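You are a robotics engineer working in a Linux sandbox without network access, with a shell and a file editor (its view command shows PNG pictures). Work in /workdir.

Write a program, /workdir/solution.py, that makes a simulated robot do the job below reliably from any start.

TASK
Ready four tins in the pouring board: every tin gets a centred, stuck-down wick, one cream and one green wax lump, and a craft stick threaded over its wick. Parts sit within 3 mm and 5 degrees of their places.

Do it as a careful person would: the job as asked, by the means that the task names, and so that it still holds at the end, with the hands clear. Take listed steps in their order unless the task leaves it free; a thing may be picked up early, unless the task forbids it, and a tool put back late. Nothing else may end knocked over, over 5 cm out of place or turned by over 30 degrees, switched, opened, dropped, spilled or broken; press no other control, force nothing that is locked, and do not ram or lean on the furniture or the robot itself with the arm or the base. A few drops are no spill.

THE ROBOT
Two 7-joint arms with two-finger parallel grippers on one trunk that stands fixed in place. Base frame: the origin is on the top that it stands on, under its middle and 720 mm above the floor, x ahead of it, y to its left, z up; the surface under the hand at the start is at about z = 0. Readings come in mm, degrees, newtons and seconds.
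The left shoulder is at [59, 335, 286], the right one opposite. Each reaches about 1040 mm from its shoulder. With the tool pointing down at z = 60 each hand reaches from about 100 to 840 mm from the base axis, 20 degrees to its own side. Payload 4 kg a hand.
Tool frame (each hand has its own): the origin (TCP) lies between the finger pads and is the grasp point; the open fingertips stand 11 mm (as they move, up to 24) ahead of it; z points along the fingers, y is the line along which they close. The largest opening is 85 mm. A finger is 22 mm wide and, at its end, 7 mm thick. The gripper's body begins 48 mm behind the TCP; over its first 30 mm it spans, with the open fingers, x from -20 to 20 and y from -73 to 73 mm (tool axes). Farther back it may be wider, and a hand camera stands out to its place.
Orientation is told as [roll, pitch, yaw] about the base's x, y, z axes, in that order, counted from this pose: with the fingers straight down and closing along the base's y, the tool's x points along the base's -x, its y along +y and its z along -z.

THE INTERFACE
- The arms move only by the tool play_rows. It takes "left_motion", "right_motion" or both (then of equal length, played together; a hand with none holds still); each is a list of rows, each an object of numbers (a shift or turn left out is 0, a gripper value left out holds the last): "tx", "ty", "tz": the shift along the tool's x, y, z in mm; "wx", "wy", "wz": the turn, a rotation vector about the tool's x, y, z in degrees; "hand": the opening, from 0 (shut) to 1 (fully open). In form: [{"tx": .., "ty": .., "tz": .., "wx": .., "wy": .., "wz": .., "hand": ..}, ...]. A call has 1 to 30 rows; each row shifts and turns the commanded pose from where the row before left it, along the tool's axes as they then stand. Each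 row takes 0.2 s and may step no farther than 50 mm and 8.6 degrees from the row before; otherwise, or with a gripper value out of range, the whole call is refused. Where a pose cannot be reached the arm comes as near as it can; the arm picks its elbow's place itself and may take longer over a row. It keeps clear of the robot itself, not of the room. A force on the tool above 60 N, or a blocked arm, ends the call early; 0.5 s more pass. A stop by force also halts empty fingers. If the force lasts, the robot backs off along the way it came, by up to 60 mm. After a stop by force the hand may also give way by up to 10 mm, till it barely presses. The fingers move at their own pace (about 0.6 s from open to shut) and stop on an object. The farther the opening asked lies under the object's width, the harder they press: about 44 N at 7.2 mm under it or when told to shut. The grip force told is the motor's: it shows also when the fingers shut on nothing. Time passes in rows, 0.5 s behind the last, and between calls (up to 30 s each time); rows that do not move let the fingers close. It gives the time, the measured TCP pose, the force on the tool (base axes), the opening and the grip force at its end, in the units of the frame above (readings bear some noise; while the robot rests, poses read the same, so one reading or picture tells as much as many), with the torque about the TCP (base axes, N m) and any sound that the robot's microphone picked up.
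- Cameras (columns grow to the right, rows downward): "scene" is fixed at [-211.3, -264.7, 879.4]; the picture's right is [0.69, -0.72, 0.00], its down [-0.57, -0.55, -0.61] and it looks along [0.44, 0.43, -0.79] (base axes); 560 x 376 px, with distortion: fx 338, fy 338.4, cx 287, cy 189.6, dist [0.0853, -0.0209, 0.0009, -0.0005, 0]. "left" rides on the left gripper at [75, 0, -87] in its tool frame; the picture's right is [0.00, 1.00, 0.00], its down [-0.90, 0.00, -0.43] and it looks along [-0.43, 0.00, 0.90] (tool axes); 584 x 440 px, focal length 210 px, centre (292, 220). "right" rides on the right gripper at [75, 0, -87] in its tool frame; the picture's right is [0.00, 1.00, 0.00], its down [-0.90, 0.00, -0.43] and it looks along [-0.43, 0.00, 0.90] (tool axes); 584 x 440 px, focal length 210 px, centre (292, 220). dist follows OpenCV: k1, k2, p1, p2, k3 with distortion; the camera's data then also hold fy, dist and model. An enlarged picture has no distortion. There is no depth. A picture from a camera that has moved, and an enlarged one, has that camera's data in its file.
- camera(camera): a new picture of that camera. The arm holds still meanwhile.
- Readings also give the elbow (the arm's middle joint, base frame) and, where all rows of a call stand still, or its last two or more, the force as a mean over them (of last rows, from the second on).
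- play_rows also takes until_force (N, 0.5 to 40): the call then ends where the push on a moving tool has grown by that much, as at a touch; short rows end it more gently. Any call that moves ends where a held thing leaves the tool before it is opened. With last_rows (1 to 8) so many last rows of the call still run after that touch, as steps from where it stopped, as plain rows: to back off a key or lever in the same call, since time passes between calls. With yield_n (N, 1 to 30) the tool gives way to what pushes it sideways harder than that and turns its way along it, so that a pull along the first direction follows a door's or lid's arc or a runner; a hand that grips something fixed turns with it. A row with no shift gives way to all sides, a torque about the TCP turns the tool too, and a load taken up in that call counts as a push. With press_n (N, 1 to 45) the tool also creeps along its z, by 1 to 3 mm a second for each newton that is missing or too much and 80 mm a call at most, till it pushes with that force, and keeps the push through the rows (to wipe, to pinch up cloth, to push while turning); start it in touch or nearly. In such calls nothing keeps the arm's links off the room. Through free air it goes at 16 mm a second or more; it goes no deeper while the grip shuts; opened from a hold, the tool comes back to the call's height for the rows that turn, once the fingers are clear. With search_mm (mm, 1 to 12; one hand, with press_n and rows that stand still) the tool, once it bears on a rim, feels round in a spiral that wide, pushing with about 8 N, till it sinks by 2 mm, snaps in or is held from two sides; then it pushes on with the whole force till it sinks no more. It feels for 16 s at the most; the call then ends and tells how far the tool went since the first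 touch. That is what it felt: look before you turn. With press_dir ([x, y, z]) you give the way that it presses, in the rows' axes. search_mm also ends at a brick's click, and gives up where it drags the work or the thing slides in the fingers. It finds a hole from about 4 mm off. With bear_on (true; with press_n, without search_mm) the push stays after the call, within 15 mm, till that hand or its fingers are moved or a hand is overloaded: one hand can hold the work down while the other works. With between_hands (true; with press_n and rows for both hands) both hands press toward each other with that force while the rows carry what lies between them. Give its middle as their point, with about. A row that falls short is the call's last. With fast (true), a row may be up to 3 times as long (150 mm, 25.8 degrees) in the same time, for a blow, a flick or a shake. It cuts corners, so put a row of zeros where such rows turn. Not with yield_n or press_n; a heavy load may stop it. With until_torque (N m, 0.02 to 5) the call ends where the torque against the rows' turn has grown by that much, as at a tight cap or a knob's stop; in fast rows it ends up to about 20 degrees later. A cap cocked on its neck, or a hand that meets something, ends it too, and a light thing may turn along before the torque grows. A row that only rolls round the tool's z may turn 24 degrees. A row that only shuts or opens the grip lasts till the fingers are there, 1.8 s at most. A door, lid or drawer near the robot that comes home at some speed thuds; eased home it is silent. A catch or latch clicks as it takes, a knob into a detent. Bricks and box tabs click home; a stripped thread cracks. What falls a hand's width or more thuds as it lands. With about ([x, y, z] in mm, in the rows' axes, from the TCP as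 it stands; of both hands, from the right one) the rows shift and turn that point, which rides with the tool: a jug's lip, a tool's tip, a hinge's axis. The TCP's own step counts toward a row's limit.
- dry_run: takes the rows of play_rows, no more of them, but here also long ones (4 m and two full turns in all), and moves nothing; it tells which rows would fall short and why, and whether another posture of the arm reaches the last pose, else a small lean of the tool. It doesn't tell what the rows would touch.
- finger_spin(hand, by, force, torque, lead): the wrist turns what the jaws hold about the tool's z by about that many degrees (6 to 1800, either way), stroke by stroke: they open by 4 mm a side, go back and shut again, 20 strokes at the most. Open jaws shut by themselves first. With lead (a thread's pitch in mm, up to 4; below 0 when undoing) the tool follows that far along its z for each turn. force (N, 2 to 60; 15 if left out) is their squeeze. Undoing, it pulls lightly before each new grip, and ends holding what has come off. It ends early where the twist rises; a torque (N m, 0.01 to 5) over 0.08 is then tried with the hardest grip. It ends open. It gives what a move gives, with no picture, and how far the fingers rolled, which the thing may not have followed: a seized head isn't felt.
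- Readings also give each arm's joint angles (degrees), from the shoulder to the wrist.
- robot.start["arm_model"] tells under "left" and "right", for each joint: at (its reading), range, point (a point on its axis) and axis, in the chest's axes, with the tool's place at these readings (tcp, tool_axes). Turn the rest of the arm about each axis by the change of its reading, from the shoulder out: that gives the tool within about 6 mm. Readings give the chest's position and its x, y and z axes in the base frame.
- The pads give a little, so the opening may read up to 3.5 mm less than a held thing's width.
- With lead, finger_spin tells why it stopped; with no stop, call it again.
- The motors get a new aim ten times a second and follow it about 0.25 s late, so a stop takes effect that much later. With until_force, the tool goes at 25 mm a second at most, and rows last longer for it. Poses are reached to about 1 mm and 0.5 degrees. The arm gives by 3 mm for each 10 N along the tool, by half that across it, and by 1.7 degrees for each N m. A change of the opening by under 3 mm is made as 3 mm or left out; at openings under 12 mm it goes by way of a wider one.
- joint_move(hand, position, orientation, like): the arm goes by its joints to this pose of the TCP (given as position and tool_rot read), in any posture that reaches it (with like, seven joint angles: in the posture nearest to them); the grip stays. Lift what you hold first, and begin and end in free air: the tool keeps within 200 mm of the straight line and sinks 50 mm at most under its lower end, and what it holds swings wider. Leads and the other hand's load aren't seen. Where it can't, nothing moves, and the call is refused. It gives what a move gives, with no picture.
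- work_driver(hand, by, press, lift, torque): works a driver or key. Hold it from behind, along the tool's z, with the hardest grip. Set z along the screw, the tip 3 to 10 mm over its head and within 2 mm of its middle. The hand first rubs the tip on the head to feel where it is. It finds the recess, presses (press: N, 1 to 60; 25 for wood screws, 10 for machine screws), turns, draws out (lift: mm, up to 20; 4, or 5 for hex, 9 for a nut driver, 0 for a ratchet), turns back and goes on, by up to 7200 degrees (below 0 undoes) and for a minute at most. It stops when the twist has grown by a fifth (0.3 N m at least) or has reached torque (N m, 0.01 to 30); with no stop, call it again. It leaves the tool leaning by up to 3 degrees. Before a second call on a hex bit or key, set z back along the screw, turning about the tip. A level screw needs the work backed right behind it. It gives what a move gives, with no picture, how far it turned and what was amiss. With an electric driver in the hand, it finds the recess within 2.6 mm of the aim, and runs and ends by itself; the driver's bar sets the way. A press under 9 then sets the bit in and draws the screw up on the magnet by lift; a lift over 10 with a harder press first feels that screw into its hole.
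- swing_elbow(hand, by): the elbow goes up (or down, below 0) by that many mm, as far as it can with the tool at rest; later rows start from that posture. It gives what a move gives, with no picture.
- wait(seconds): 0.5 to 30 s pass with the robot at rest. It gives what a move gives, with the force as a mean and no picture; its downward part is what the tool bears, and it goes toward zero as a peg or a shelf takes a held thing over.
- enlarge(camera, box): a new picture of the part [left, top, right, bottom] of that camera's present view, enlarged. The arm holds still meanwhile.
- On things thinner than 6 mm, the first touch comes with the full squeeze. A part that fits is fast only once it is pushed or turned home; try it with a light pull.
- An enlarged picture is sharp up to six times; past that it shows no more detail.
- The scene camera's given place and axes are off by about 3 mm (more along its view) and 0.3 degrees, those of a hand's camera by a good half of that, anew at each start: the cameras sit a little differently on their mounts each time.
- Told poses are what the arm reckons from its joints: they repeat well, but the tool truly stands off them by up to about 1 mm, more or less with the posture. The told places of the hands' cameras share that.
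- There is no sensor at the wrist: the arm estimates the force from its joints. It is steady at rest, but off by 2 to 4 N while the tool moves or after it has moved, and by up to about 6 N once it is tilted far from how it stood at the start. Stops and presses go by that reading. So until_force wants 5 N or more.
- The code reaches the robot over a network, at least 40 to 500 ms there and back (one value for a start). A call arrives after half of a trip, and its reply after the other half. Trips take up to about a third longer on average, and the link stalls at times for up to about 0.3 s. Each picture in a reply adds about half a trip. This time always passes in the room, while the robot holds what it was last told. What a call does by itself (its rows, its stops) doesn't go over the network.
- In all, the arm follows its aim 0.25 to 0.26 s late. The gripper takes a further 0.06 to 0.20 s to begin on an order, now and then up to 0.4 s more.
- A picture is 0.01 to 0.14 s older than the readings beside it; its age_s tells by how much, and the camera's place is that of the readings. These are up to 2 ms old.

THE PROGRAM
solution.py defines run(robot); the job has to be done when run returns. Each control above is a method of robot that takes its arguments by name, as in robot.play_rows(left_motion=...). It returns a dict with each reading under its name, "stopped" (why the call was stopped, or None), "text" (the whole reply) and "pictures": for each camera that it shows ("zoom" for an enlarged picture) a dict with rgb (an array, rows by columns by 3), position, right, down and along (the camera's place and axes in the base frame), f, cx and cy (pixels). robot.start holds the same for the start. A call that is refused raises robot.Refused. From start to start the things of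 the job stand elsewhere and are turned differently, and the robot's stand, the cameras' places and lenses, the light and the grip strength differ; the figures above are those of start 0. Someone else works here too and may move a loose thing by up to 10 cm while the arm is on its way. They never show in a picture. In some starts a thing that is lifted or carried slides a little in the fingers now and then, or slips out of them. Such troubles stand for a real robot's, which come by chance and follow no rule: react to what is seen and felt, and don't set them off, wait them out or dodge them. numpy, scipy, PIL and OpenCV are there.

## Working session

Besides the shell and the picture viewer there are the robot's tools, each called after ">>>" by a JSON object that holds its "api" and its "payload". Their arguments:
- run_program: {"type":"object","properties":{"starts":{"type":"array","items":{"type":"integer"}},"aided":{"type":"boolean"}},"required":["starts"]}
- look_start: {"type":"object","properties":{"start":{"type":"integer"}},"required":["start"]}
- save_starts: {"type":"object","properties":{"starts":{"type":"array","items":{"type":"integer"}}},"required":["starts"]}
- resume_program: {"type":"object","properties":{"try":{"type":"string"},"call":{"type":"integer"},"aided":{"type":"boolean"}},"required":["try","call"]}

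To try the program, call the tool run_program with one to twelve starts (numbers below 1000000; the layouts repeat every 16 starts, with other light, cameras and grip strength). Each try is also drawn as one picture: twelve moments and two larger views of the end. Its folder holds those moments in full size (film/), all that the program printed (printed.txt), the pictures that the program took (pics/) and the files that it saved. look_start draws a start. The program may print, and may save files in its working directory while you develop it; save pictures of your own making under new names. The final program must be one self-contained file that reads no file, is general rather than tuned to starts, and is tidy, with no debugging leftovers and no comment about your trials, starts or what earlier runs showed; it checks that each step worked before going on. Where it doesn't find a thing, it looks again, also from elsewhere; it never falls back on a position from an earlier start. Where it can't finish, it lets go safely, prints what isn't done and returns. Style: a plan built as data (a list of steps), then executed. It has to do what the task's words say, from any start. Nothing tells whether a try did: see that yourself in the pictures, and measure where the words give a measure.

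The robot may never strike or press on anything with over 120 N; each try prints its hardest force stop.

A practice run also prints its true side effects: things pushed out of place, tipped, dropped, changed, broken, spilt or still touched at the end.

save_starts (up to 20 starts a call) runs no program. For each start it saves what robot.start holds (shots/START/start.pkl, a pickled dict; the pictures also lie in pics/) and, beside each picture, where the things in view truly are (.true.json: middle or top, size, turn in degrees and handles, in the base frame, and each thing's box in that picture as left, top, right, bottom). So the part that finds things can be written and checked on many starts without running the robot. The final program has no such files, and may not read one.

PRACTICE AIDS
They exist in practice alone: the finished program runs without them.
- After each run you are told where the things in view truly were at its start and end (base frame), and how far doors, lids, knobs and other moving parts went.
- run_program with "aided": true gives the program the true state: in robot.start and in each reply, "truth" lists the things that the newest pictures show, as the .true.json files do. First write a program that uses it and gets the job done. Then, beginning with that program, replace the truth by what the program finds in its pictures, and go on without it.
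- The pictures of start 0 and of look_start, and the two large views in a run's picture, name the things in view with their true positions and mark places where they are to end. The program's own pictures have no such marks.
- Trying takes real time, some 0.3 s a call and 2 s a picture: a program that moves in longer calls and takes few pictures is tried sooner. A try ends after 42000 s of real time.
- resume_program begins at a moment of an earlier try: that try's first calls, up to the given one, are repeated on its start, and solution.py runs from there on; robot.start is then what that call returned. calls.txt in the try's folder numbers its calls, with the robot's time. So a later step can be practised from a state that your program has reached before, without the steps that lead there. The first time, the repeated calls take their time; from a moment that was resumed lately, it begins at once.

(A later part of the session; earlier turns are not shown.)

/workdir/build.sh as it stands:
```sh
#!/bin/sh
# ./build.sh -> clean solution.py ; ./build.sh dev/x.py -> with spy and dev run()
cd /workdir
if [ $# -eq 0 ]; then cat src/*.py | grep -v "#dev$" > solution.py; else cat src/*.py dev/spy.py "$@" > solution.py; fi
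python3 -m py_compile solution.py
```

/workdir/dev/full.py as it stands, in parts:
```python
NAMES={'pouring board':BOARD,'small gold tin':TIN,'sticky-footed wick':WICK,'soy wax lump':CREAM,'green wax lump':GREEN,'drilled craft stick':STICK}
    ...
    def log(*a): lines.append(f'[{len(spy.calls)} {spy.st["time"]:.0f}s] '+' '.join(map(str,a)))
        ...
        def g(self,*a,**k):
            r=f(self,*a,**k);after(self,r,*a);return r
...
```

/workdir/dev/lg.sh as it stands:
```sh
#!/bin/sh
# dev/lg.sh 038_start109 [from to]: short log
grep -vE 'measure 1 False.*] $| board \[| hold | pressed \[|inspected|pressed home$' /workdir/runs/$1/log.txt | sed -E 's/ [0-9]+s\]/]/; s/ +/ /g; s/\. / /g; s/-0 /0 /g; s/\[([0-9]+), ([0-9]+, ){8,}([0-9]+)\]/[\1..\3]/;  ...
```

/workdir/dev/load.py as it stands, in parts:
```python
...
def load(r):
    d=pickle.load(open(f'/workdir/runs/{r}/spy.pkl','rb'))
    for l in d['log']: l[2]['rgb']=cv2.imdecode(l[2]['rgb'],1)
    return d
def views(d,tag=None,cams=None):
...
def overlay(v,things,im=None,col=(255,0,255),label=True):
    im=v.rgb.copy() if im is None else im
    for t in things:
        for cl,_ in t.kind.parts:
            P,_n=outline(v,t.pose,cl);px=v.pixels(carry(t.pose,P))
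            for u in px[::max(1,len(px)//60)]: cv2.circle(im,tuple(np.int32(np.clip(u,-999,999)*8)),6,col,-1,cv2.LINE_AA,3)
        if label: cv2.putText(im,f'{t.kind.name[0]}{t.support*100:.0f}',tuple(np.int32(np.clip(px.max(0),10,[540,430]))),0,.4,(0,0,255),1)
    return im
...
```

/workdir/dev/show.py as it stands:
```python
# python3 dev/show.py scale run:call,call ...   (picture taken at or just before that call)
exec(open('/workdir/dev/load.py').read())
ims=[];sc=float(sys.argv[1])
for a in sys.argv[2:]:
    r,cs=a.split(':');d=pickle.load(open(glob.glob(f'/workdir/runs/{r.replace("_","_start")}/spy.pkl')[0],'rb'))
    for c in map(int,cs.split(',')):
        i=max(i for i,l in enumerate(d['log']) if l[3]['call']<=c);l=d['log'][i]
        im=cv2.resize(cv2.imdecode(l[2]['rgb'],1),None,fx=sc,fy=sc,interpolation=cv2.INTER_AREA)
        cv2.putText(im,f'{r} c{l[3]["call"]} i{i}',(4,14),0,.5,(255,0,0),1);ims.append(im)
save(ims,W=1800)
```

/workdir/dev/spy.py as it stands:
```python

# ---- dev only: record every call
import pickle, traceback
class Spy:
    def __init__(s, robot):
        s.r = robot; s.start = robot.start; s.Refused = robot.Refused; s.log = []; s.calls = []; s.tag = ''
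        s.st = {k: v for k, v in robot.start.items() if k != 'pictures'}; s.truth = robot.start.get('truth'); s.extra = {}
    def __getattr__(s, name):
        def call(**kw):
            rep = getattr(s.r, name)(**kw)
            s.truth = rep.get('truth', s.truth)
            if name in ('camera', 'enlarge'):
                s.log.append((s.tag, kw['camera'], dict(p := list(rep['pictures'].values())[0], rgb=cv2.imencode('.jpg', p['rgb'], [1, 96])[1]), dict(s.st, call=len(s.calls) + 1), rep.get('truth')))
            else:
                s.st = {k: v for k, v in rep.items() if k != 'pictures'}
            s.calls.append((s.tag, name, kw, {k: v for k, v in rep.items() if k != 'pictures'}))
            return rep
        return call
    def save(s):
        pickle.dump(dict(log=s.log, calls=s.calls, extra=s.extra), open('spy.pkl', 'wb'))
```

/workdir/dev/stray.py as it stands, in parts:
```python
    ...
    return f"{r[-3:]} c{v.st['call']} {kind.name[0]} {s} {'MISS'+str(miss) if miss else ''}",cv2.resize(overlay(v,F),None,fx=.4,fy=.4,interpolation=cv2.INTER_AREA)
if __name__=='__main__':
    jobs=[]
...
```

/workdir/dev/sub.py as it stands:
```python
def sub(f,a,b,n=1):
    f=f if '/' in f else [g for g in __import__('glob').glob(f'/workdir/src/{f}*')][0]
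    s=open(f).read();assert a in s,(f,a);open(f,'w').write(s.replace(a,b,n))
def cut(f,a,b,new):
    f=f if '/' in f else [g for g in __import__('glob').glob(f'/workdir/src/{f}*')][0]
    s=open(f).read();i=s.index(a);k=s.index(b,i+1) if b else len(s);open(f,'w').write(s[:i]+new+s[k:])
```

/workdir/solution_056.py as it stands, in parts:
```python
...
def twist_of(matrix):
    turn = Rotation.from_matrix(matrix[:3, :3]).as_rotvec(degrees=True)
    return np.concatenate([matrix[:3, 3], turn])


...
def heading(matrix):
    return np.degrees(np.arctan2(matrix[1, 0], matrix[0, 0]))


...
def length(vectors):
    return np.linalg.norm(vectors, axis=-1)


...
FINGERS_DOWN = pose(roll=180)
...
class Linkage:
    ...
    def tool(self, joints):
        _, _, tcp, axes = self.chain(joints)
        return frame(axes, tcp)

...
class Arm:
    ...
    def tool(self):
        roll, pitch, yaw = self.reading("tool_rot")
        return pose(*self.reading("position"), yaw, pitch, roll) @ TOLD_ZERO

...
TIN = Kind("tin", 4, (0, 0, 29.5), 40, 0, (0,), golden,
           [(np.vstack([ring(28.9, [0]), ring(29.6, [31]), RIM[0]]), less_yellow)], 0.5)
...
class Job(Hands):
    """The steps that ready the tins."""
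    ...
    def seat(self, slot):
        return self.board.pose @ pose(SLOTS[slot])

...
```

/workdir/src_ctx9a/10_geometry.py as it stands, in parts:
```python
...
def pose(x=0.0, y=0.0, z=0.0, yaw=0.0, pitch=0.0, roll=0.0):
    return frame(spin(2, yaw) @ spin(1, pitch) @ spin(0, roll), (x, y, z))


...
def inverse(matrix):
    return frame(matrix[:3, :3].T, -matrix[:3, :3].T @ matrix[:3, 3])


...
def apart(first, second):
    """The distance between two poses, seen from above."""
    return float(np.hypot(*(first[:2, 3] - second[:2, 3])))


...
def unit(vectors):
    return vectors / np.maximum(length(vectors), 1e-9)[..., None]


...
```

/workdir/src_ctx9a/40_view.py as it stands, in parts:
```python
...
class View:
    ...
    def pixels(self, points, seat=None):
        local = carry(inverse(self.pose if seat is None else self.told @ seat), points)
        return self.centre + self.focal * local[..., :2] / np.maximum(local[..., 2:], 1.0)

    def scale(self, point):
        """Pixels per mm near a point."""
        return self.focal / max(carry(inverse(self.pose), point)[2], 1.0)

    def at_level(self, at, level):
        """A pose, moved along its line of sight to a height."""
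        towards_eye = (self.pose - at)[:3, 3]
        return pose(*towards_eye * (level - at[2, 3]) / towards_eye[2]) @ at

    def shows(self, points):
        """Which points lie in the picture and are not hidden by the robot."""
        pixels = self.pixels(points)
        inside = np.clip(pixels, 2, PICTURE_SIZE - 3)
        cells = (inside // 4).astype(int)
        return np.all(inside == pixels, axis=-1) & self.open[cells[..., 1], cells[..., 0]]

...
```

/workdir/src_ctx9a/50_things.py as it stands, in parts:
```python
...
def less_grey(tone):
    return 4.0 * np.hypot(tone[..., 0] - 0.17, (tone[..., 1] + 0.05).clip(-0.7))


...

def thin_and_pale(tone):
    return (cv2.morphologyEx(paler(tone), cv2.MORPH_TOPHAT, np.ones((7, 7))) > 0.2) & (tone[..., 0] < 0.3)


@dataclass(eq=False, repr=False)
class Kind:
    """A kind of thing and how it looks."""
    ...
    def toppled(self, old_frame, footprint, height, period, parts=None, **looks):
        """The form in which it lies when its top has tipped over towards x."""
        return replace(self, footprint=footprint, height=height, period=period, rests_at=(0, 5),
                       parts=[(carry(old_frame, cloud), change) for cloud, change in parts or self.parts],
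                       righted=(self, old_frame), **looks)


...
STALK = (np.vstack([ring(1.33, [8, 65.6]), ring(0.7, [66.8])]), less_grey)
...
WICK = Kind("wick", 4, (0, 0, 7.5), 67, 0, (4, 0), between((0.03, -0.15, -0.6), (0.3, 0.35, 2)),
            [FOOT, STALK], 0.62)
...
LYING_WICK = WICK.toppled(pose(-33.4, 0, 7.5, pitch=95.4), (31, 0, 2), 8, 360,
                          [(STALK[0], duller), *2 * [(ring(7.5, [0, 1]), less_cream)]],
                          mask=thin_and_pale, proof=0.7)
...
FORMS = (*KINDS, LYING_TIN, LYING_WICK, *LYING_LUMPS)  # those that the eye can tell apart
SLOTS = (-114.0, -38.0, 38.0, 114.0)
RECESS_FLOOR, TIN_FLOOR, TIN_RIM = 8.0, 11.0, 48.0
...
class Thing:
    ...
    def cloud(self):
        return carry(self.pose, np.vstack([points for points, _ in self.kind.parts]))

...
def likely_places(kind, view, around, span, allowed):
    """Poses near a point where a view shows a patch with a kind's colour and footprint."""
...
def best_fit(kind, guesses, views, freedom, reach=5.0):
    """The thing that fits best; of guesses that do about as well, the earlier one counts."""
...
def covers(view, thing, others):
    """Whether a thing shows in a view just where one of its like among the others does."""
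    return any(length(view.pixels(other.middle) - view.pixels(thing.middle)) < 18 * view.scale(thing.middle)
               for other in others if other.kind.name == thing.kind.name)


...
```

View /workdir/pics/m.png

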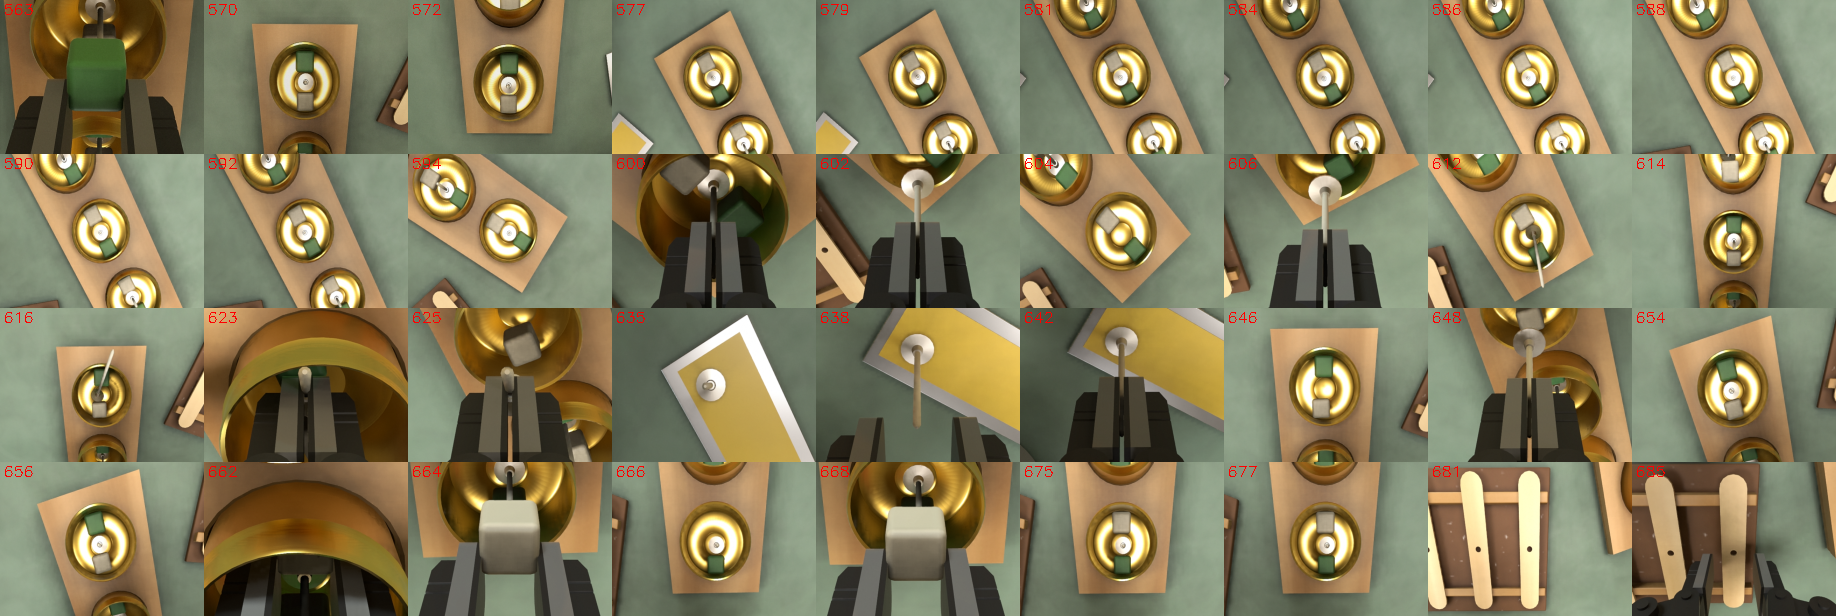

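```bash
cd /workdir && cat > dev/wk2.py <<'E'
LAST=13
def before(job,spy,log,plan):
    old=Job.sits_well
    def sits_well(self,arm,thing):
        r=old(self,arm,thing)
        if thing.kind is not TIN:
            near=lambda k,p:min((np.array(t['centre']) for t in spy.truth if NAMES.get(t['name']) is k),key=lambda c:length((c-p)[:2]),default=np.zeros(3))
            s=self.seat(thing.slot)[:3,3];w=near(thing.kind,thing.middle);t=near(TIN,s)
            log('  WK',arm.side,'yaw',round(heading(arm.tool)),'seen',(thing.middle-s)[:2],'true',(w-t)[:2],'seat err',(s-t)[:2],'grip',twist_of(self.g.tool@FINGERS_DOWN)[4].round())
        return r
    Job.sits_well=sits_well
E
./build.sh dev/full.py dev/wk2.py
```

```text
(no output)
```

>>> {"api": "run_program", "payload": {"starts": [247,243], "aided": true}}

```text
start 247: the program ran to its end; ended at 960 s after 581 calls; force stops 0; side effects: none; picture: runs/057_start247/film.png
truly, at the start (base frame, mm): pouring board middle [514.0, 52.0, 9.0], turned -37.0 degrees; small gold tin middle [400.0, 418.0, 20.0], turned 170.0 degrees; sticky-footed wick middle [204.0, 274.0, 37.0], turned -59.0 degrees; soy wax lump middle [464.0, 347.0, 9.0], turned 37.0 degrees; green wax lump middle [699.0, 423.0, 9.0], turned -132.0 degrees; drilled craft stick middle [280.0, 136.0, 15.0], turned -140.0 degrees; small gold tin middle [657.0, 239.0, 20.0], turned -72.0 degrees; sticky-footed wick middle [164.0, 250.0, 37.0], turned -59.0 degrees; soy wax lump middle [687.0, 488.0, 9.0], turned 38.0 degrees; green wax lump middle [643.0, 433.0, 9.0], turned -175.0 degrees; drilled craft stick middle [243.0, 105.0, 15.0], turned -140.0 degrees; small gold tin middle [535.0, 363.0, 20.0], turned -139.0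 degrees; soy wax lump middle [510.0, 479.0, 9.0], turned -49.0 degrees; green wax lump middle [529.0, 172.0, 9.0], turned -151.0 degrees; drilled craft stick middle [206.0, 74.0, 15.0], turned -140.0 degrees; small gold tin middle [585.0, 464.0, 20.0], turned 133.0 degrees
truly, at the end (base frame, mm): pouring board middle [513.0, 53.0, 9.0], turned -37.0 degrees; small gold tin middle [483.0, 76.0, 28.0], turned 88.0 degrees; sticky-footed wick middle [436.0, 167.0, 18.0], turned 137.0 degrees; soy wax lump middle [464.0, 347.0, 9.0], turned 37.0 degrees; drilled craft stick middle [280.0, 136.0, 15.0], turned -140.0 degrees; small gold tin middle [604.0, -16.0, 28.0], turned -114.0 degrees; sticky-footed wick middle [604.0, -15.0, 44.0], turned -13.0 degrees; soy wax lump middle [687.0, 488.0, 9.0], turned 38.0 degrees; drilled craft stick middle [243.0, 105.0, 15.0], turned -140.0 degrees; small gold tin middle [543.0, 30.0, 28.0], turned 154.0 degrees; sticky-footed wick middle [482.0, 75.0, 44.0], turned 50.0 degrees; soy wax lump middle [510.0, 479.0, 9.0], turned -49.0 degrees; green wax lump middle [529.0, 172.0, 9.0], turned -151.0 degrees; drilled craft stick middle [206.0, 74.0, 15.0], turned -140.0 degrees; small gold tin middle [423.0, 122.0, 28.0], turned 81.0 degrees; sticky-footed wick middle [543.0, 31.0, 45.0], turned 71.0 degrees

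start 243: the program ran to its end; ended at 481 s after 275 calls; force stops 0; side effects: none; picture: runs/057_start243/film.png
truly, at the start (base frame, mm): pouring board middle [254.0, 109.0, 9.0], turned 174.0 degrees; small gold tin middle [30.0, 541.0, 20.0], turned -79.0 degrees; sticky-footed wick middle [139.0, 0.0, 37.0], turned 14.0 degrees; soy wax lump middle [466.0, 509.0, 9.0], turned 116.0 degrees; green wax lump middle [434.0, 345.0, 9.0], turned -66.0 degrees; drilled craft stick middle [372.0, -20.0, 15.0], turned -115.0 degrees; small gold tin middle [371.0, 277.0, 20.0], turned -82.0 degrees; sticky-footed wick middle [151.0, -45.0, 37.0], turned 14.0 degrees; soy wax lump middle [211.0, 571.0, 15.0], turned -31.0 degrees; green wax lump middle [286.0, 296.0, 9.0], turned -4.0 degrees; drilled craft stick middle [352.0, -63.0, 15.0], turned -115.0 degrees; small gold tin middle [376.0, 419.0, 20.0], turned -18.0 degrees; sticky-footed wick middle [162.0, -89.0, 37.0], turned 14.0 degrees; soy wax lump middle [474.0, 277.0, 9.0], turned -70.0 degrees; green wax lump middle [159.0, 646.0, 9.0], turned -149.0 degrees; drilled craft stick middle [332.0, -107.0, 15.0], turned -115.0 degrees
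truly, at the end (base frame, mm): pouring board middle [253.0, 110.0, 9.0], turned 174.0 degrees; small gold tin middle [367.0, 97.0, 28.0], turned -100.0 degrees; sticky-footed wick middle [216.0, 113.0, 44.0], turned 16.0 degrees; soy wax lump middle [466.0, 509.0, 9.0], turned 116.0 degrees; green wax lump middle [434.0, 345.0, 9.0], turned -66.0 degrees; drilled craft stick middle [372.0, -20.0, 15.0], turned -115.0 degrees; small gold tin middle [140.0, 122.0, 28.0], turned -88.0 degrees; sticky-footed wick middle [140.0, 121.0, 44.0], turned 53.0 degrees; green wax lump middle [286.0, 296.0, 9.0], turned -4.0 degrees; drilled craft stick middle [352.0, -63.0, 15.0], turned -115.0 degrees; small gold tin middle [215.0, 114.0, 28.0], turned -9.0 degrees; sticky-footed wick middle [292.0, 104.0, 45.0], turned 48.0 degrees; soy wax lump middle [474.0, 277.0, 9.0], turned -70.0 degrees; drilled craft stick middle [332.0, -107.0, 15.0], turned -115.0 degrees; small gold tin middle [291.0, 105.0, 28.0], turned -47.0 degrees; sticky-footed wick middle [367.0, 97.0, 45.0], turned 16.0 degrees
```

```bash
cd /workdir && for s in 247 243; do echo == $s; sed -n '/09 tin 1, wick/,$p' runs/057_start$s/log.txt | grep -E "WK|!!|hold|took|let go|\] (left|right) \[|STRAY" | sed -E 's/ +/ /g; s/ [0-9]+s\]/]/' | cut -c1-130 | head -48; done; tail -2 runs/057_start247/log.txt
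```

```text
== 247
[205] took left cost 345 grip 105.0 open 2.3 inhand [ 0.4 -0. 0.1 0.3 0.1 -0.1]
[206] !! tin 1, wick: it slipped out of the fingers
[231] took left cost 447 grip 210.0 open 2.3 inhand [-0.2 -0. 0.4 -0.3 -0.1 0.1]
[235] hold [ 0. -0. 0.1] 0.3
[238] let go [ 1.2 -0.3 -11.3 0.1 0.1 -90.1]
[241] WK left yaw 53 seen [-0.1 1.5] true [1. 1.] seat err [-0.4 2.2] grip 30.0
[253] took left cost 480 grip 210.0 open 2.3 inhand [ 0. -0. -0.1 -0.2 0.1 0.1]
[257] hold [-0. -0.4 0.4] 0.43
[260] let go [ 0.9 0.3 -10.9 -0. -0. -90. ]
[263] WK left yaw 53 seen [-0.2 1.1] true [ 61. -46.] seat err [-0.7 1.6] grip 30.0
[275] took left cost 480 grip 210.0 open 2.3 inhand [ 0.3 -0. 0.2 -0.2 -0.1 0.2]
[279] hold [-0. -0.2 0.2] 0.58
[282] let go [ 0.7 0.2 -10.7 0.3 -0.1 -74.8]
[286] WK left yaw 68 seen [-0.4 2.4] true [0. 2.] seat err [-1.1 1.4] grip 30.0
[286] !! tin 3, wick: the wick is off its place
[288] WK left yaw 68 seen [-0.3 2.5] true [0. 2.] seat err [-0.9 1.5] grip 30.0
[295] took left cost 1 grip 0.0 open 2.3 inhand [ 0.3 -0. 0.2 -0.2 -0.2 -0.2]
[300] hold [-0. -0. 0.] 0.93
[303] let go [ 0.6 0.8 -10.9 -0.1 0.1 -75.1]
[306] WK left yaw 68 seen [-1.2 -0.9] true [-1. -1.] seat err [-0.7 1.6] grip 0.0
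[310] !! tin 4, wick: no wick can be reached
[347] !! tin 4, wick: no wick can be reached
[398] !! tin 4, wick: the wick does not lie as it was seen
[406] !! tin 4, wick: the wick does not lie as it was seen
[411] !! tin 4, wick: the wick is not where it was seen
[487] !! tin 4, wick: no wick can be reached
[536] !! tin 4, wick: the wick does not lie as it was seen
[543] !! tin 4, wick: the wick does not lie as it was seen
[551] !! tin 4, wick: the wick does not lie as it was seen
[559] !! tin 4, wick: the wick does not lie as it was seen
[564] !! tin 4, wick: something stands too near the wick
[576] !! tin 4, wick: the fingers missed the wick
[581] !! tin 4, wick: something stands too near the wick
[581] left [-0.15, 2.17, 0.47, -0.04, -0.06, -0.02]
[581] right [0.0, 0.0, 0.0, 0.0, 0.0, 0.0]
== 243
[197] took left cost 144 grip 0.0 open 2.3 inhand [ 0.1 -0. -0.5 -0.2 -0.1 0.2]
[202] hold [-0. -0.1 0.2] 0.94
[205] let go [ -0.2 0.2 -10. -0.1 -0.2 15.1]
[208] WK left yaw 9 seen [ 0.6 -1. ] true [ 0. -1.] seat err [ 0.4 -0.3] grip 0.0
[221] took left cost 147 grip 0.0 open 2.3 inhand [ 0.1 -0. 0.4 -0.1 -0.1 0. ]
[225] hold [0. 0. 0.5] 0.95
[228] let go [-0.4 0.4 -9.5 0.1 -0.3 45. ]
[231] WK left yaw 39 seen [ 1.1 -0.7] true [ 1. -1.] seat err [ 0.9 -0.7] grip 0.0
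[243] took left cost 146 grip 0.0 open 2.3 inhand [-0.4 -0. -0. -0. 0.1 -0.1]
[247] hold [-0. 0.1 0.4] 0.93
[250] let go [ -0. -0. -10.2 -0.2 -0.1 75.1]
[253] WK left yaw 69 seen [ 1.2 -1.2] true [-75. 7.] seat err [-75.5 8.2] grip 0.0
[265] took left cost 161 grip 0.0 open 2.3 inhand [-0. -0. -0.6 -0. 0.1 0. ]
[269] hold [0. 0.1 0.5] 0.95
[272] let go [ -0.7 0.9 -10.9 -0. 0.1 44.8]
[275] WK left yaw 39 seen [ 0.6 -0.2] true [-75. 7.] seat err [0.4 0.1] grip 0.0
[275] left [1.6, -0.11, -1.27, -0.15, -0.03, -0.16]
[275] right [0.0, 0.0, 0.0, 0.0, 0.0, 0.0]
[581 959s] left [-0.15, 2.17, 0.47, -0.04, -0.06, -0.02]
[581 959s] right [0.0, 0.0, 0.0, 0.0, 0.0, 0.0]
```

```bash
cd /workdir && dev/lg.sh 057_start247 306 581 | grep measure | cut -c1-130; python3 - <<'E'
exec(open('/workdir/dev/load.py').read())
d=load('057_start247')
for c in d['calls'][203:207]: print(c[1],c[3]['time'],c[3]['left_position'],c[3]['stopped'])
print([(t['centre'],t['tilt'],t['yaw']) for t in d['log'][-1][4] if 'footed' in t['name']])
E
python3 dev/show.py 0.75 057_247:395,398,540,543
```

```text
[398] measure 2 False 6 [35, 38] [329.6 684.3 0 0 0 45.4] [44 40 98] 
[406] measure 2 False 6 [44, 46] [324.6 679.1 0 0 0 45.4] [55 47 93] 
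[543] measure 2 False 6 [32, 37] [351.6 706.6 0 0 0 45.3] [ 42 53 288] 
[551] measure 2 False 6 [40, 40] [346.3 701.3 0 0 0 45.4] [ 44 56 339] 
[559] measure 2 False 6 [37, 41] [339.8 694.4 0 0 0 45.4] [ 44 52 272] 
[571] measure 2 True 6 [59, 60] [339.8 694.5 0 0 0 45.4] [65 60 90] Traceback (most recent call last):
  File "<stdin>", line 3, in <module>
KeyError: 'time'
```

View /workdir/pics/m.png

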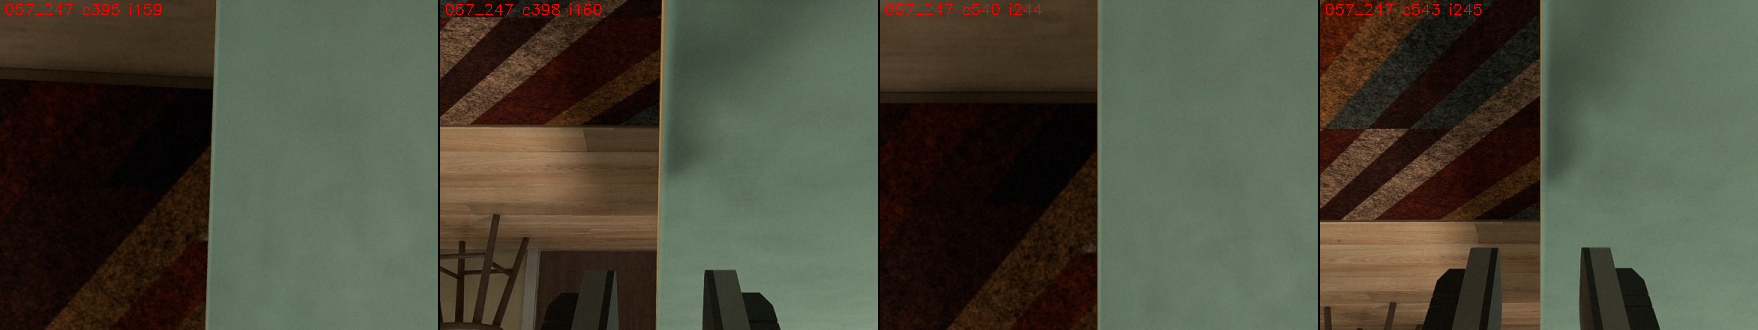

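```bash
cd /workdir && python3 - <<'E'
exec(open('/workdir/dev/load.py').read())
d=load('057_start247')
for c in d['calls'][203:207]: print(c[1],c[3].get('time'),c[3].get('left_position'),c[3].get('stopped'))
print([(t['centre'],t['tilt'],t['yaw']) for t in d['log'][-1][4] if 'footed' in t['name']])
ims=[]
for i,l in enumerate(d['log']):
    if 206<l[3]['call']<347:
        v=views(d,[i])[0];p=np.array([436,167,18.]);px=v.pixels(p)
        if v.shows(p[None]).all() and (px>60).all() and (px<(520,380)).all() and len(ims)<3 and v.scale(p)>1.2:
            print(l[3]['call'],[(t['centre'],t['tilt'],t['yaw']) for t in v.truth if 'footed' in t['name'] and t['tilt']>3]);ims.append(v.rgb)
save(ims,W=1800)
E
```

```text
enlarge None None None
play_rows 295.8 [206.4, 272.6, 165.4] None
joint_move 298.6 [419.4, 129.1, 183.1] stopped (left hand): the held thing left the tool; the commanded pose is now the measured one
play_rows 299.5 [419.2, 128.9, 183.5] None
[([436.0, 167.0, 18.0], 100, 137.0)]
211 [([437.0, 167.0, 18.0], 100, 136.0)]
215 [([437.0, 167.0, 18.0], 100, 136.0)]
219 [([437.0, 167.0, 18.0], 100, 136.0)]
```

View /workdir/pics/m.png

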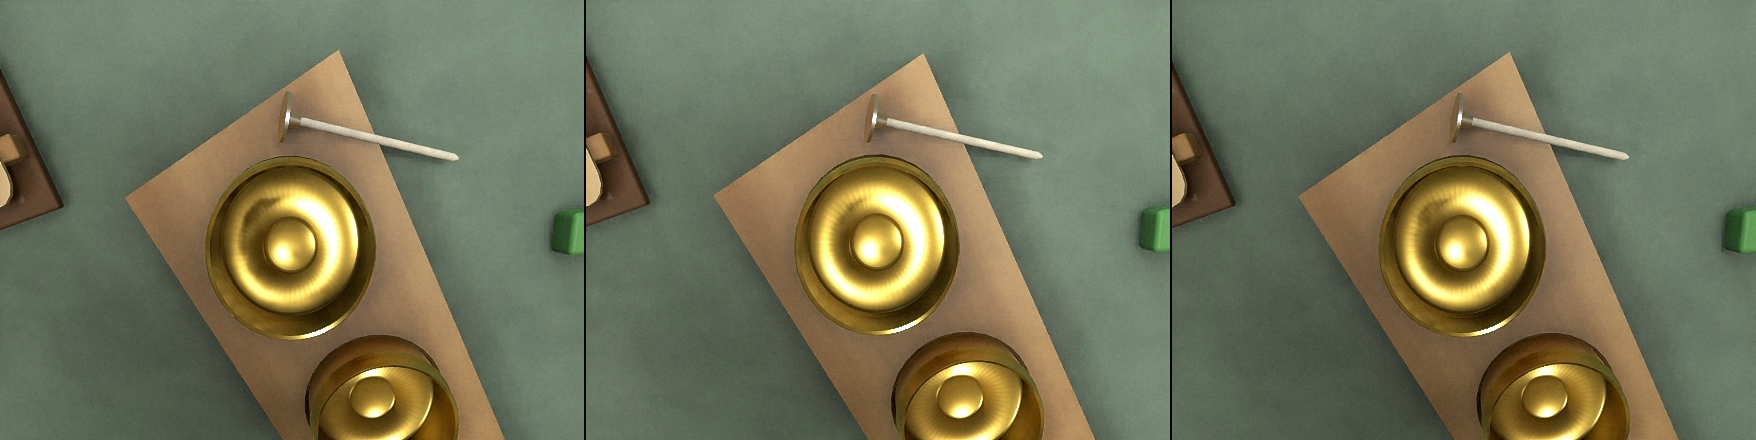

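```bash
cd /workdir && python3 - <<'E'
exec(open('dev/sub.py').read())
sub('50','''def thin_and_pale(tone):''','''def grey(tone):
    return less_grey(tone) < 0.45


def thin_and_pale(tone):''')
sub('50','''SLOTS = (-114.0''','''STALK_LENGTH = 59.0
SLOTS = (-114.0''')
sub('50','''@dataclass(eq=False, repr=False)
class Thing:''','''def tilted_form(angle):
    """The stalk of a wick that leans by an angle. It is stood up or laid down, whichever is nearer."""
    half, height = STALK_LENGTH / 2 * np.sin(np.radians(angle)), STALK_LENGTH * np.cos(np.radians(angle)) + 3
    stalk = pose(z=height / 2, pitch=angle) @ pose(z=STALK_LENGTH / 2 - WICK.height)
    form = WICK.toppled(stalk, (half, 0, 1.5), height, 360, [STALK], mask=grey)
    return replace(form, righted=(LYING_WICK, stalk @ inverse(LYING_WICK.righted[1]))) if angle > 45 else form


TILTED_WICKS = [tilted_form(angle) for angle in range(0, 95, 5)]


@dataclass(eq=False, repr=False)
class Thing:''')
open('src/50_things.py','a').write('''

def stalks(view, seat):
    """Fallen wicks that a view shows near a slot. One view does not tell how high their ends are."""
    found = [best_fit(form, [at], [view], (8, 8, 3, 0, 15, 15)) for form in TILTED_WICKS[6::4]
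             for at in likely_places(form, view, seat[:3, 3], 75, lambda points: True)]
    return [thing for thing in found if thing.support > 0.7 and view.shows(thing.cloud).all()]


def stalk_ends(wick):
    return wick.cloud.reshape(3, -1, 3).mean(axis=1)[::2]


def wick_between(ends, support=0.0):
    low, high = sorted(ends, key=lambda end: end[2])
    x, y, z = unit(high - low)
    form = TILTED_WICKS[round(np.degrees(np.arccos(z)) / 5)]
    return Thing(form, pose(*(low + high - (0, 0, form.height)) / 2, np.degrees(np.arctan2(y, x))), support)


def triangulate(wick, views):
    """How a wick that the first view shows lies in space."""
    rays = [[views[0].at_level(pose(*end), level)[:3, 3] for level in range(2, 80, 12)]
            for end in stalk_ends(wick)]
    pairs = sorted(itertools.product(*rays), key=lambda ends: abs(length(ends[1] - ends[0]) - STALK_LENGTH))
    best = max((best_fit(guess.kind, [guess.pose], views, (6, 6, 6, 0, 15, 15))
                for guess in map(wick_between, pairs[:30])), key=lambda thing: thing.support)
    return wick_between(stalk_ends(best), best.support)
''')
E
grep -n -A5 "def at_level" src/40_view.py; grep -n -A3 "^def lean" src/10_geometry.py
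cat > dev/stalk.py <<'E'
exec(open('/workdir/dev/load.py').read())
from multiprocessing import Pool
def one(a):
    r,lo,hi=a;d=load(r);V=views(d,[i for i,l in enumerate(d['log']) if lo<l[3]['call']<hi and abs(l[2]['position'][2]-219)<3]);out=[]
    for v in V:
        b=[t for t in v.truth if t['name']=='pouring board'][0];B=pose(*b['centre'][:2],0,b['yaw']);seat=min((B@pose(s) for s in SLOTS),key=lambda s:apart(s,v.pose))
        T=[t for t in v.truth if 'footed' in t['name']]
        placed=[Thing(WICK,pose(*t['centre'][:2],11)) for t in T if t['tilt']<3 and 43<t['centre'][2]<46]
        F=sorted([t for t in stalks(v,seat) if not covers(v,t,placed)],key=lambda t:-t.support);s=f"{r[-3:]} {v.st['call']} n{len(F)}"
        if F:
            w=min((u for u in V if apart(u.pose,v.pose)>40),key=lambda u:apart(u.pose,F[0].pose));t=triangulate(F[0],[v,w])
            u=min(T,key=lambda u:length(u['centre']-t.middle),default=None)
            s+=f" {F[0].support:.2f}->{t.support:.2f} {np.int32(t.middle)} {TILTED_WICKS.index(t.kind)*5} vis{w.shows(t.cloud).mean():.1f} true {u and (u['centre'],u['tilt'])}"
        out.append((s,cv2.resize(overlay(v,F[:1]),None,fx=.45,fy=.45,interpolation=cv2.INTER_AREA)))
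    return out
if __name__=='__main__':
    R=sum(Pool(4).map(one,[('057_start247',206,232),('052_start229',281,300),('052_start233',257,275),('052_start225',444,458),('053_start225',250,270)]),[])
    print('\n'.join(s for s,_ in R));save([im for _,im in R],W=1860)
E
python3 dev/stalk.py
```

```text
67:    def at_level(self, at, level):
68-        """A pose, moved along its line of sight to a height."""
69-        towards_eye = (self.pose - at)[:3, 3]
70-        return pose(*towards_eye * (level - at[2, 3]) / towards_eye[2]) @ at
71-
72-    def shows(self, points):
57:def lean(matrix):
58-    """The angle between a frame's z axis and the plumb line."""
59-    return np.degrees(np.arccos(min(1.0, abs(matrix[2, 2]))))
60-
247 209 n13 0.99->0.89 [423  60   5] 75 vis1.0 true ([437.0, 167.0, 18.0], 100)
247 211 n16 0.99->0.88 [425  58   4] 75 vis1.0 true ([437.0, 167.0, 18.0], 100)
229 283 n14 0.99->0.99 [600 462   9] 85 vis0.1 true ([555.0, 447.0, 45.0], 0)
229 285 n12 0.99->0.98 [412 418   2] 90 vis1.0 true ([468.0, 440.0, 33.0], 28)
229 287 n15 1.00->0.98 [400 411   1] 85 vis1.0 true ([468.0, 440.0, 33.0], 28)
233 259 n16 0.99->0.83 [261 366  13] 55 vis1.0 true ([286.0, 358.0, 35.0], 121)
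233 261 n21 0.99->0.99 [352 293  22] 45 vis1.0 true ([286.0, 358.0, 35.0], 121)
233 263 n17 0.99->0.99 [259 228   1] 75 vis1.0 true ([286.0, 358.0, 35.0], 121)
233 265 n9 0.99->0.99 [267 204  35] 60 vis0.3 true ([286.0, 358.0, 35.0], 121)
225 447 n16 1.00->0.99 [354 196  38] 60 vis0.0 true ([359.0, 240.0, 44.0], 0)
225 449 n16 0.99->0.99 [269 237  10] 65 vis1.0 true ([359.0, 240.0, 44.0], 0)
225 252 n16 1.00->0.99 [530 142  23] 55 vis0.0 true ([492.0, 164.0, 45.0], 0)
225 254 n16 0.99->0.98 [493 211  40] 50 vis1.0 true ([492.0, 164.0, 45.0], 0)
225 256 n17 0.99->1.00 [356 194  34] 65 vis1.0 true ([442.0, 202.0, 40.0], 46)
225 258 n15 0.99->0.99 [251 243   0] 75 vis0.8 true ([442.0, 202.0, 40.0], 46)
```

View /workdir/pics/m.png

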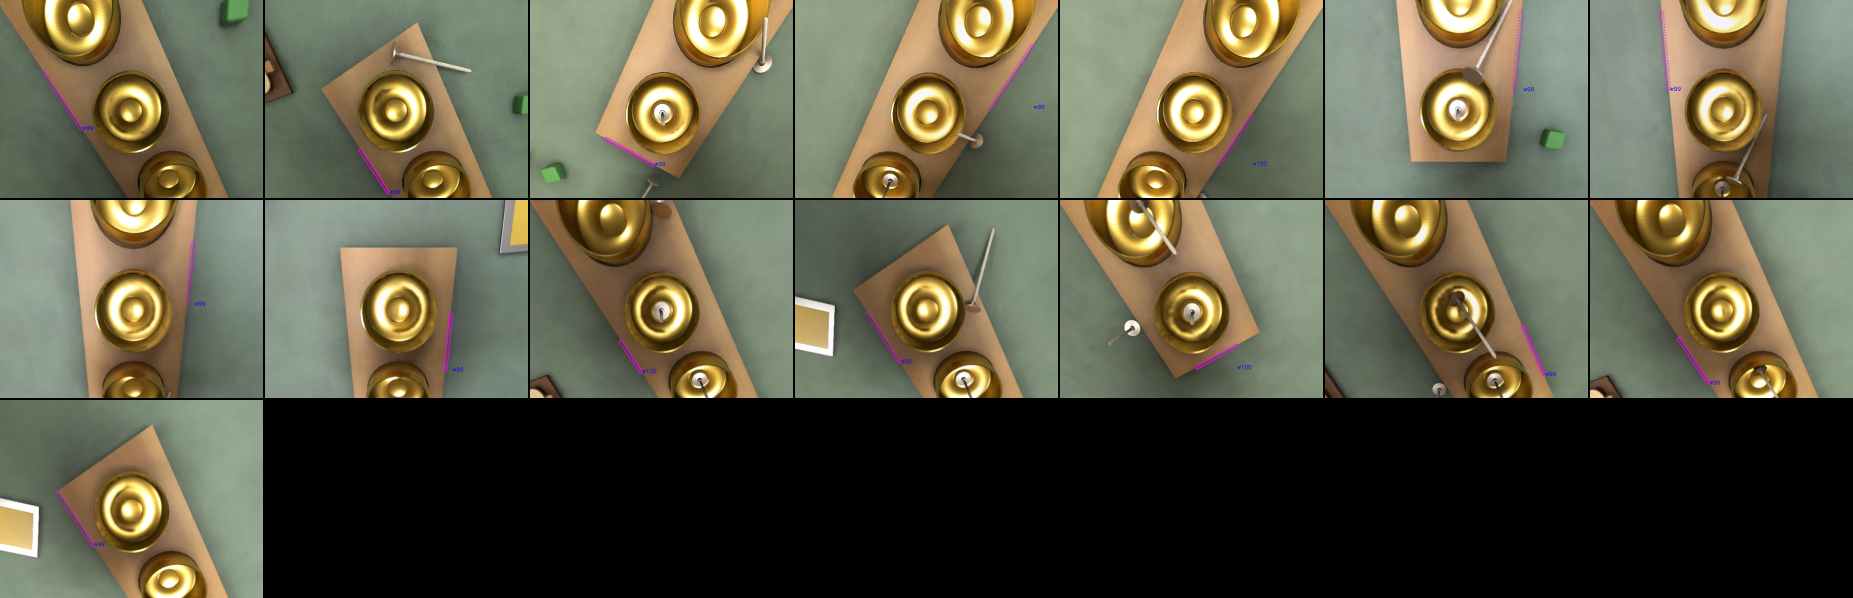

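```bash
cd /workdir && python3 - <<'E'
exec(open('dev/sub.py').read())
sub('50','''    return less_grey(tone) < 0.45
''','''    """Grey patches that are wider than the blur between two other colours."""
    return cv2.morphologyEx(less_grey(tone), cv2.MORPH_CLOSE, np.ones((3, 3))) < 0.42
''')
E
python3 - <<'E'
exec(open('/workdir/dev/load.py').read())
ims=[]
for r,cs in (('057_start247',(211,)),('052_start229',(283,285)),('052_start233',(259,261)),('052_start225',(449,)),('053_start225',(252,))):
    d=load(r)
    for v in views(d,[i for i,l in enumerate(d['log']) if l[3]['call'] in cs]):
        g=cv2.morphologyEx(less_grey(v.tone), cv2.MORPH_CLOSE, np.ones((3, 3)))
        im=np.dstack([g<.25,g<.35,g<.5]).astype(np.uint8)*255
        ims.append(cv2.resize(im,None,fx=.78,fy=.78,interpolation=cv2.INTER_AREA))
save(ims,W=1860)
E
```

```text
(no output)
```

View /workdir/pics/m.png

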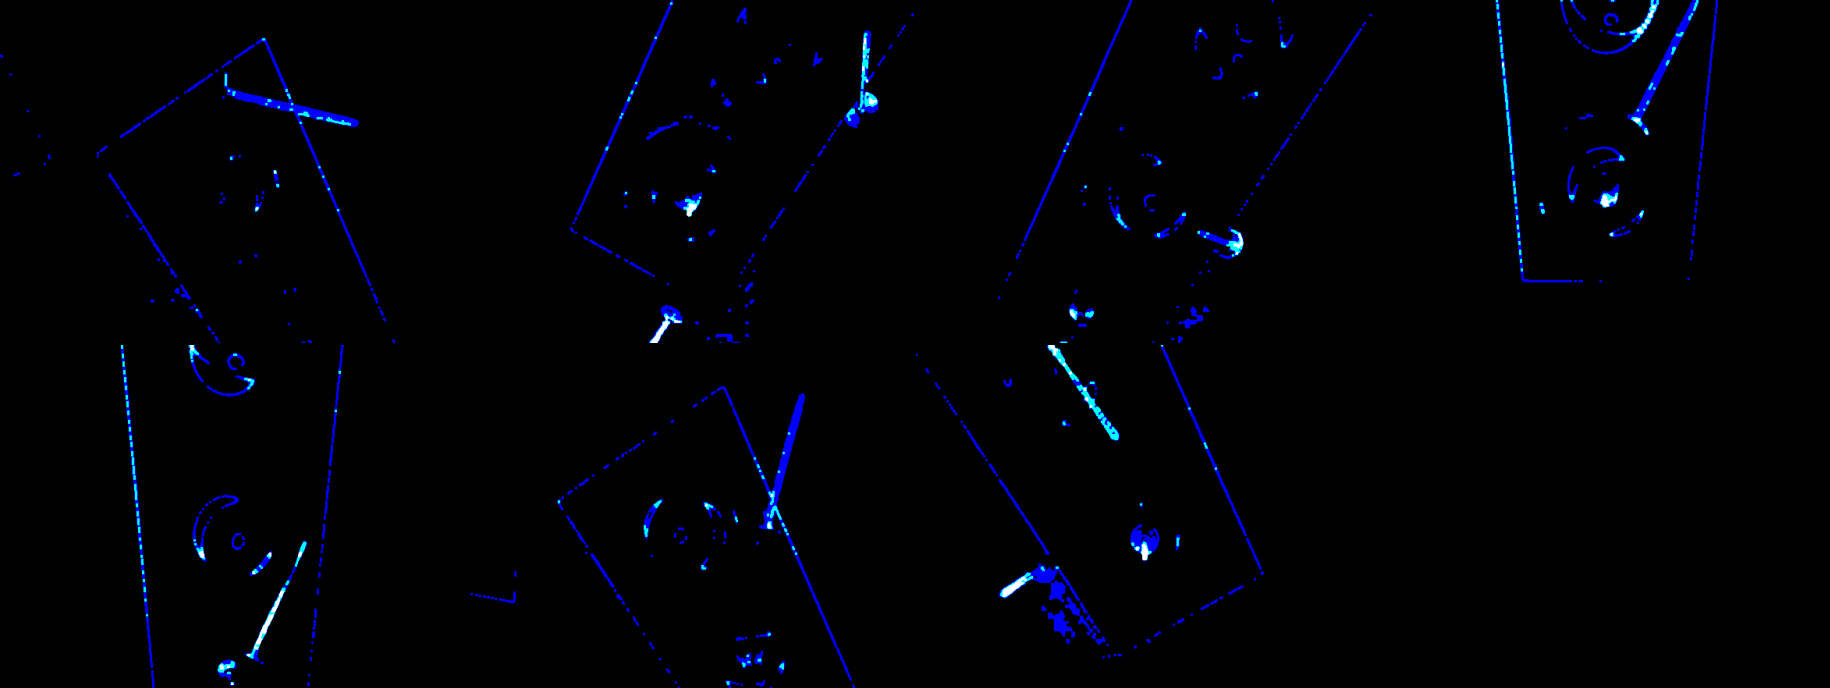

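```bash
cd /workdir && ls && wc -l src/* && diff -r src src_ctx9a | head -150
```

```text
__pycache__
build.sh
dev
keep
montage.py
pics
runs
shots
solution.py
solution_046.py
solution_056.py
src
src_ctx4
src_ctx5
src_ctx7
src_ctx8a
src_ctx9a
start0
truth_table.py
    17 src/00_head.py
   103 src/10_geometry.py
   113 src/20_kinematics.py
   237 src/30_arm.py
   177 src/40_view.py
   424 src/50_things.py
   304 src/60_room.py
   698 src/70_job.py
    35 src/90_run.py
  2108 total
diff -r src/50_things.py src_ctx9a/50_things.py
71,75d70
< def grey(tone):
<     """Grey patches that are wider than the blur between two other colours."""
<     return cv2.morphologyEx(less_grey(tone), cv2.MORPH_CLOSE, np.ones((3, 3))) < 0.42
< 
< 
141d135
< STALK_LENGTH = 59.0
147,157d140
< def tilted_form(angle):
<     """The stalk of a wick that leans by an angle. It is stood up or laid down, whichever is nearer."""
<     half, height = STALK_LENGTH / 2 * np.sin(np.radians(angle)), STALK_LENGTH * np.cos(np.radians(angle)) + 3
<     stalk = pose(z=height / 2, pitch=angle) @ pose(z=STALK_LENGTH / 2 - WICK.height)
<     form = WICK.toppled(stalk, (half, 0, 1.5), height, 360, [STALK], mask=grey)
<     return replace(form, righted=(LYING_WICK, stalk @ inverse(LYING_WICK.righted[1]))) if angle > 45 else form
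< 
< 
< TILTED_WICKS = [tilted_form(angle) for angle in range(0, 95, 5)]
< 
< 
397,424d379
< 
< 
< def stalks(view, seat):
<     """Fallen wicks that a view shows near a slot. One view does not tell how high their ends are."""
<     found = [best_fit(form, [at], [view], (8, 8, 3, 0, 15, 15)) for form in TILTED_WICKS[6::4]
<              for at in likely_places(form, view, seat[:3, 3], 75, lambda points: True)]
<     return [thing for thing in found if thing.support > 0.7 and view.shows(thing.cloud).all()]
< 
< 
< def stalk_ends(wick):
<     return wick.cloud.reshape(3, -1, 3).mean(axis=1)[::2]
< 
< 
< def wick_between(ends, support=0.0):
<     low, high = sorted(ends, key=lambda end: end[2])
<     x, y, z = unit(high - low)
<     form = TILTED_WICKS[round(np.degrees(np.arccos(z)) / 5)]
<     return Thing(form, pose(*(low + high - (0, 0, form.height)) / 2, np.degrees(np.arctan2(y, x))), support)
< 
< 
< def triangulate(wick, views):
<     """How a wick that the first view shows lies in space."""
<     rays = [[views[0].at_level(pose(*end), level)[:3, 3] for level in range(2, 80, 12)]
<             for end in stalk_ends(wick)]
<     pairs = sorted(itertools.product(*rays), key=lambda ends: abs(length(ends[1] - ends[0]) - STALK_LENGTH))
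<     best = max((best_fit(guess.kind, [guess.pose], views, (6, 6, 6, 0, 15, 15))
<                 for guess in map(wick_between, pairs[:30])), key=lambda thing: thing.support)
<     return wick_between(stalk_ends(best), best.support)
```

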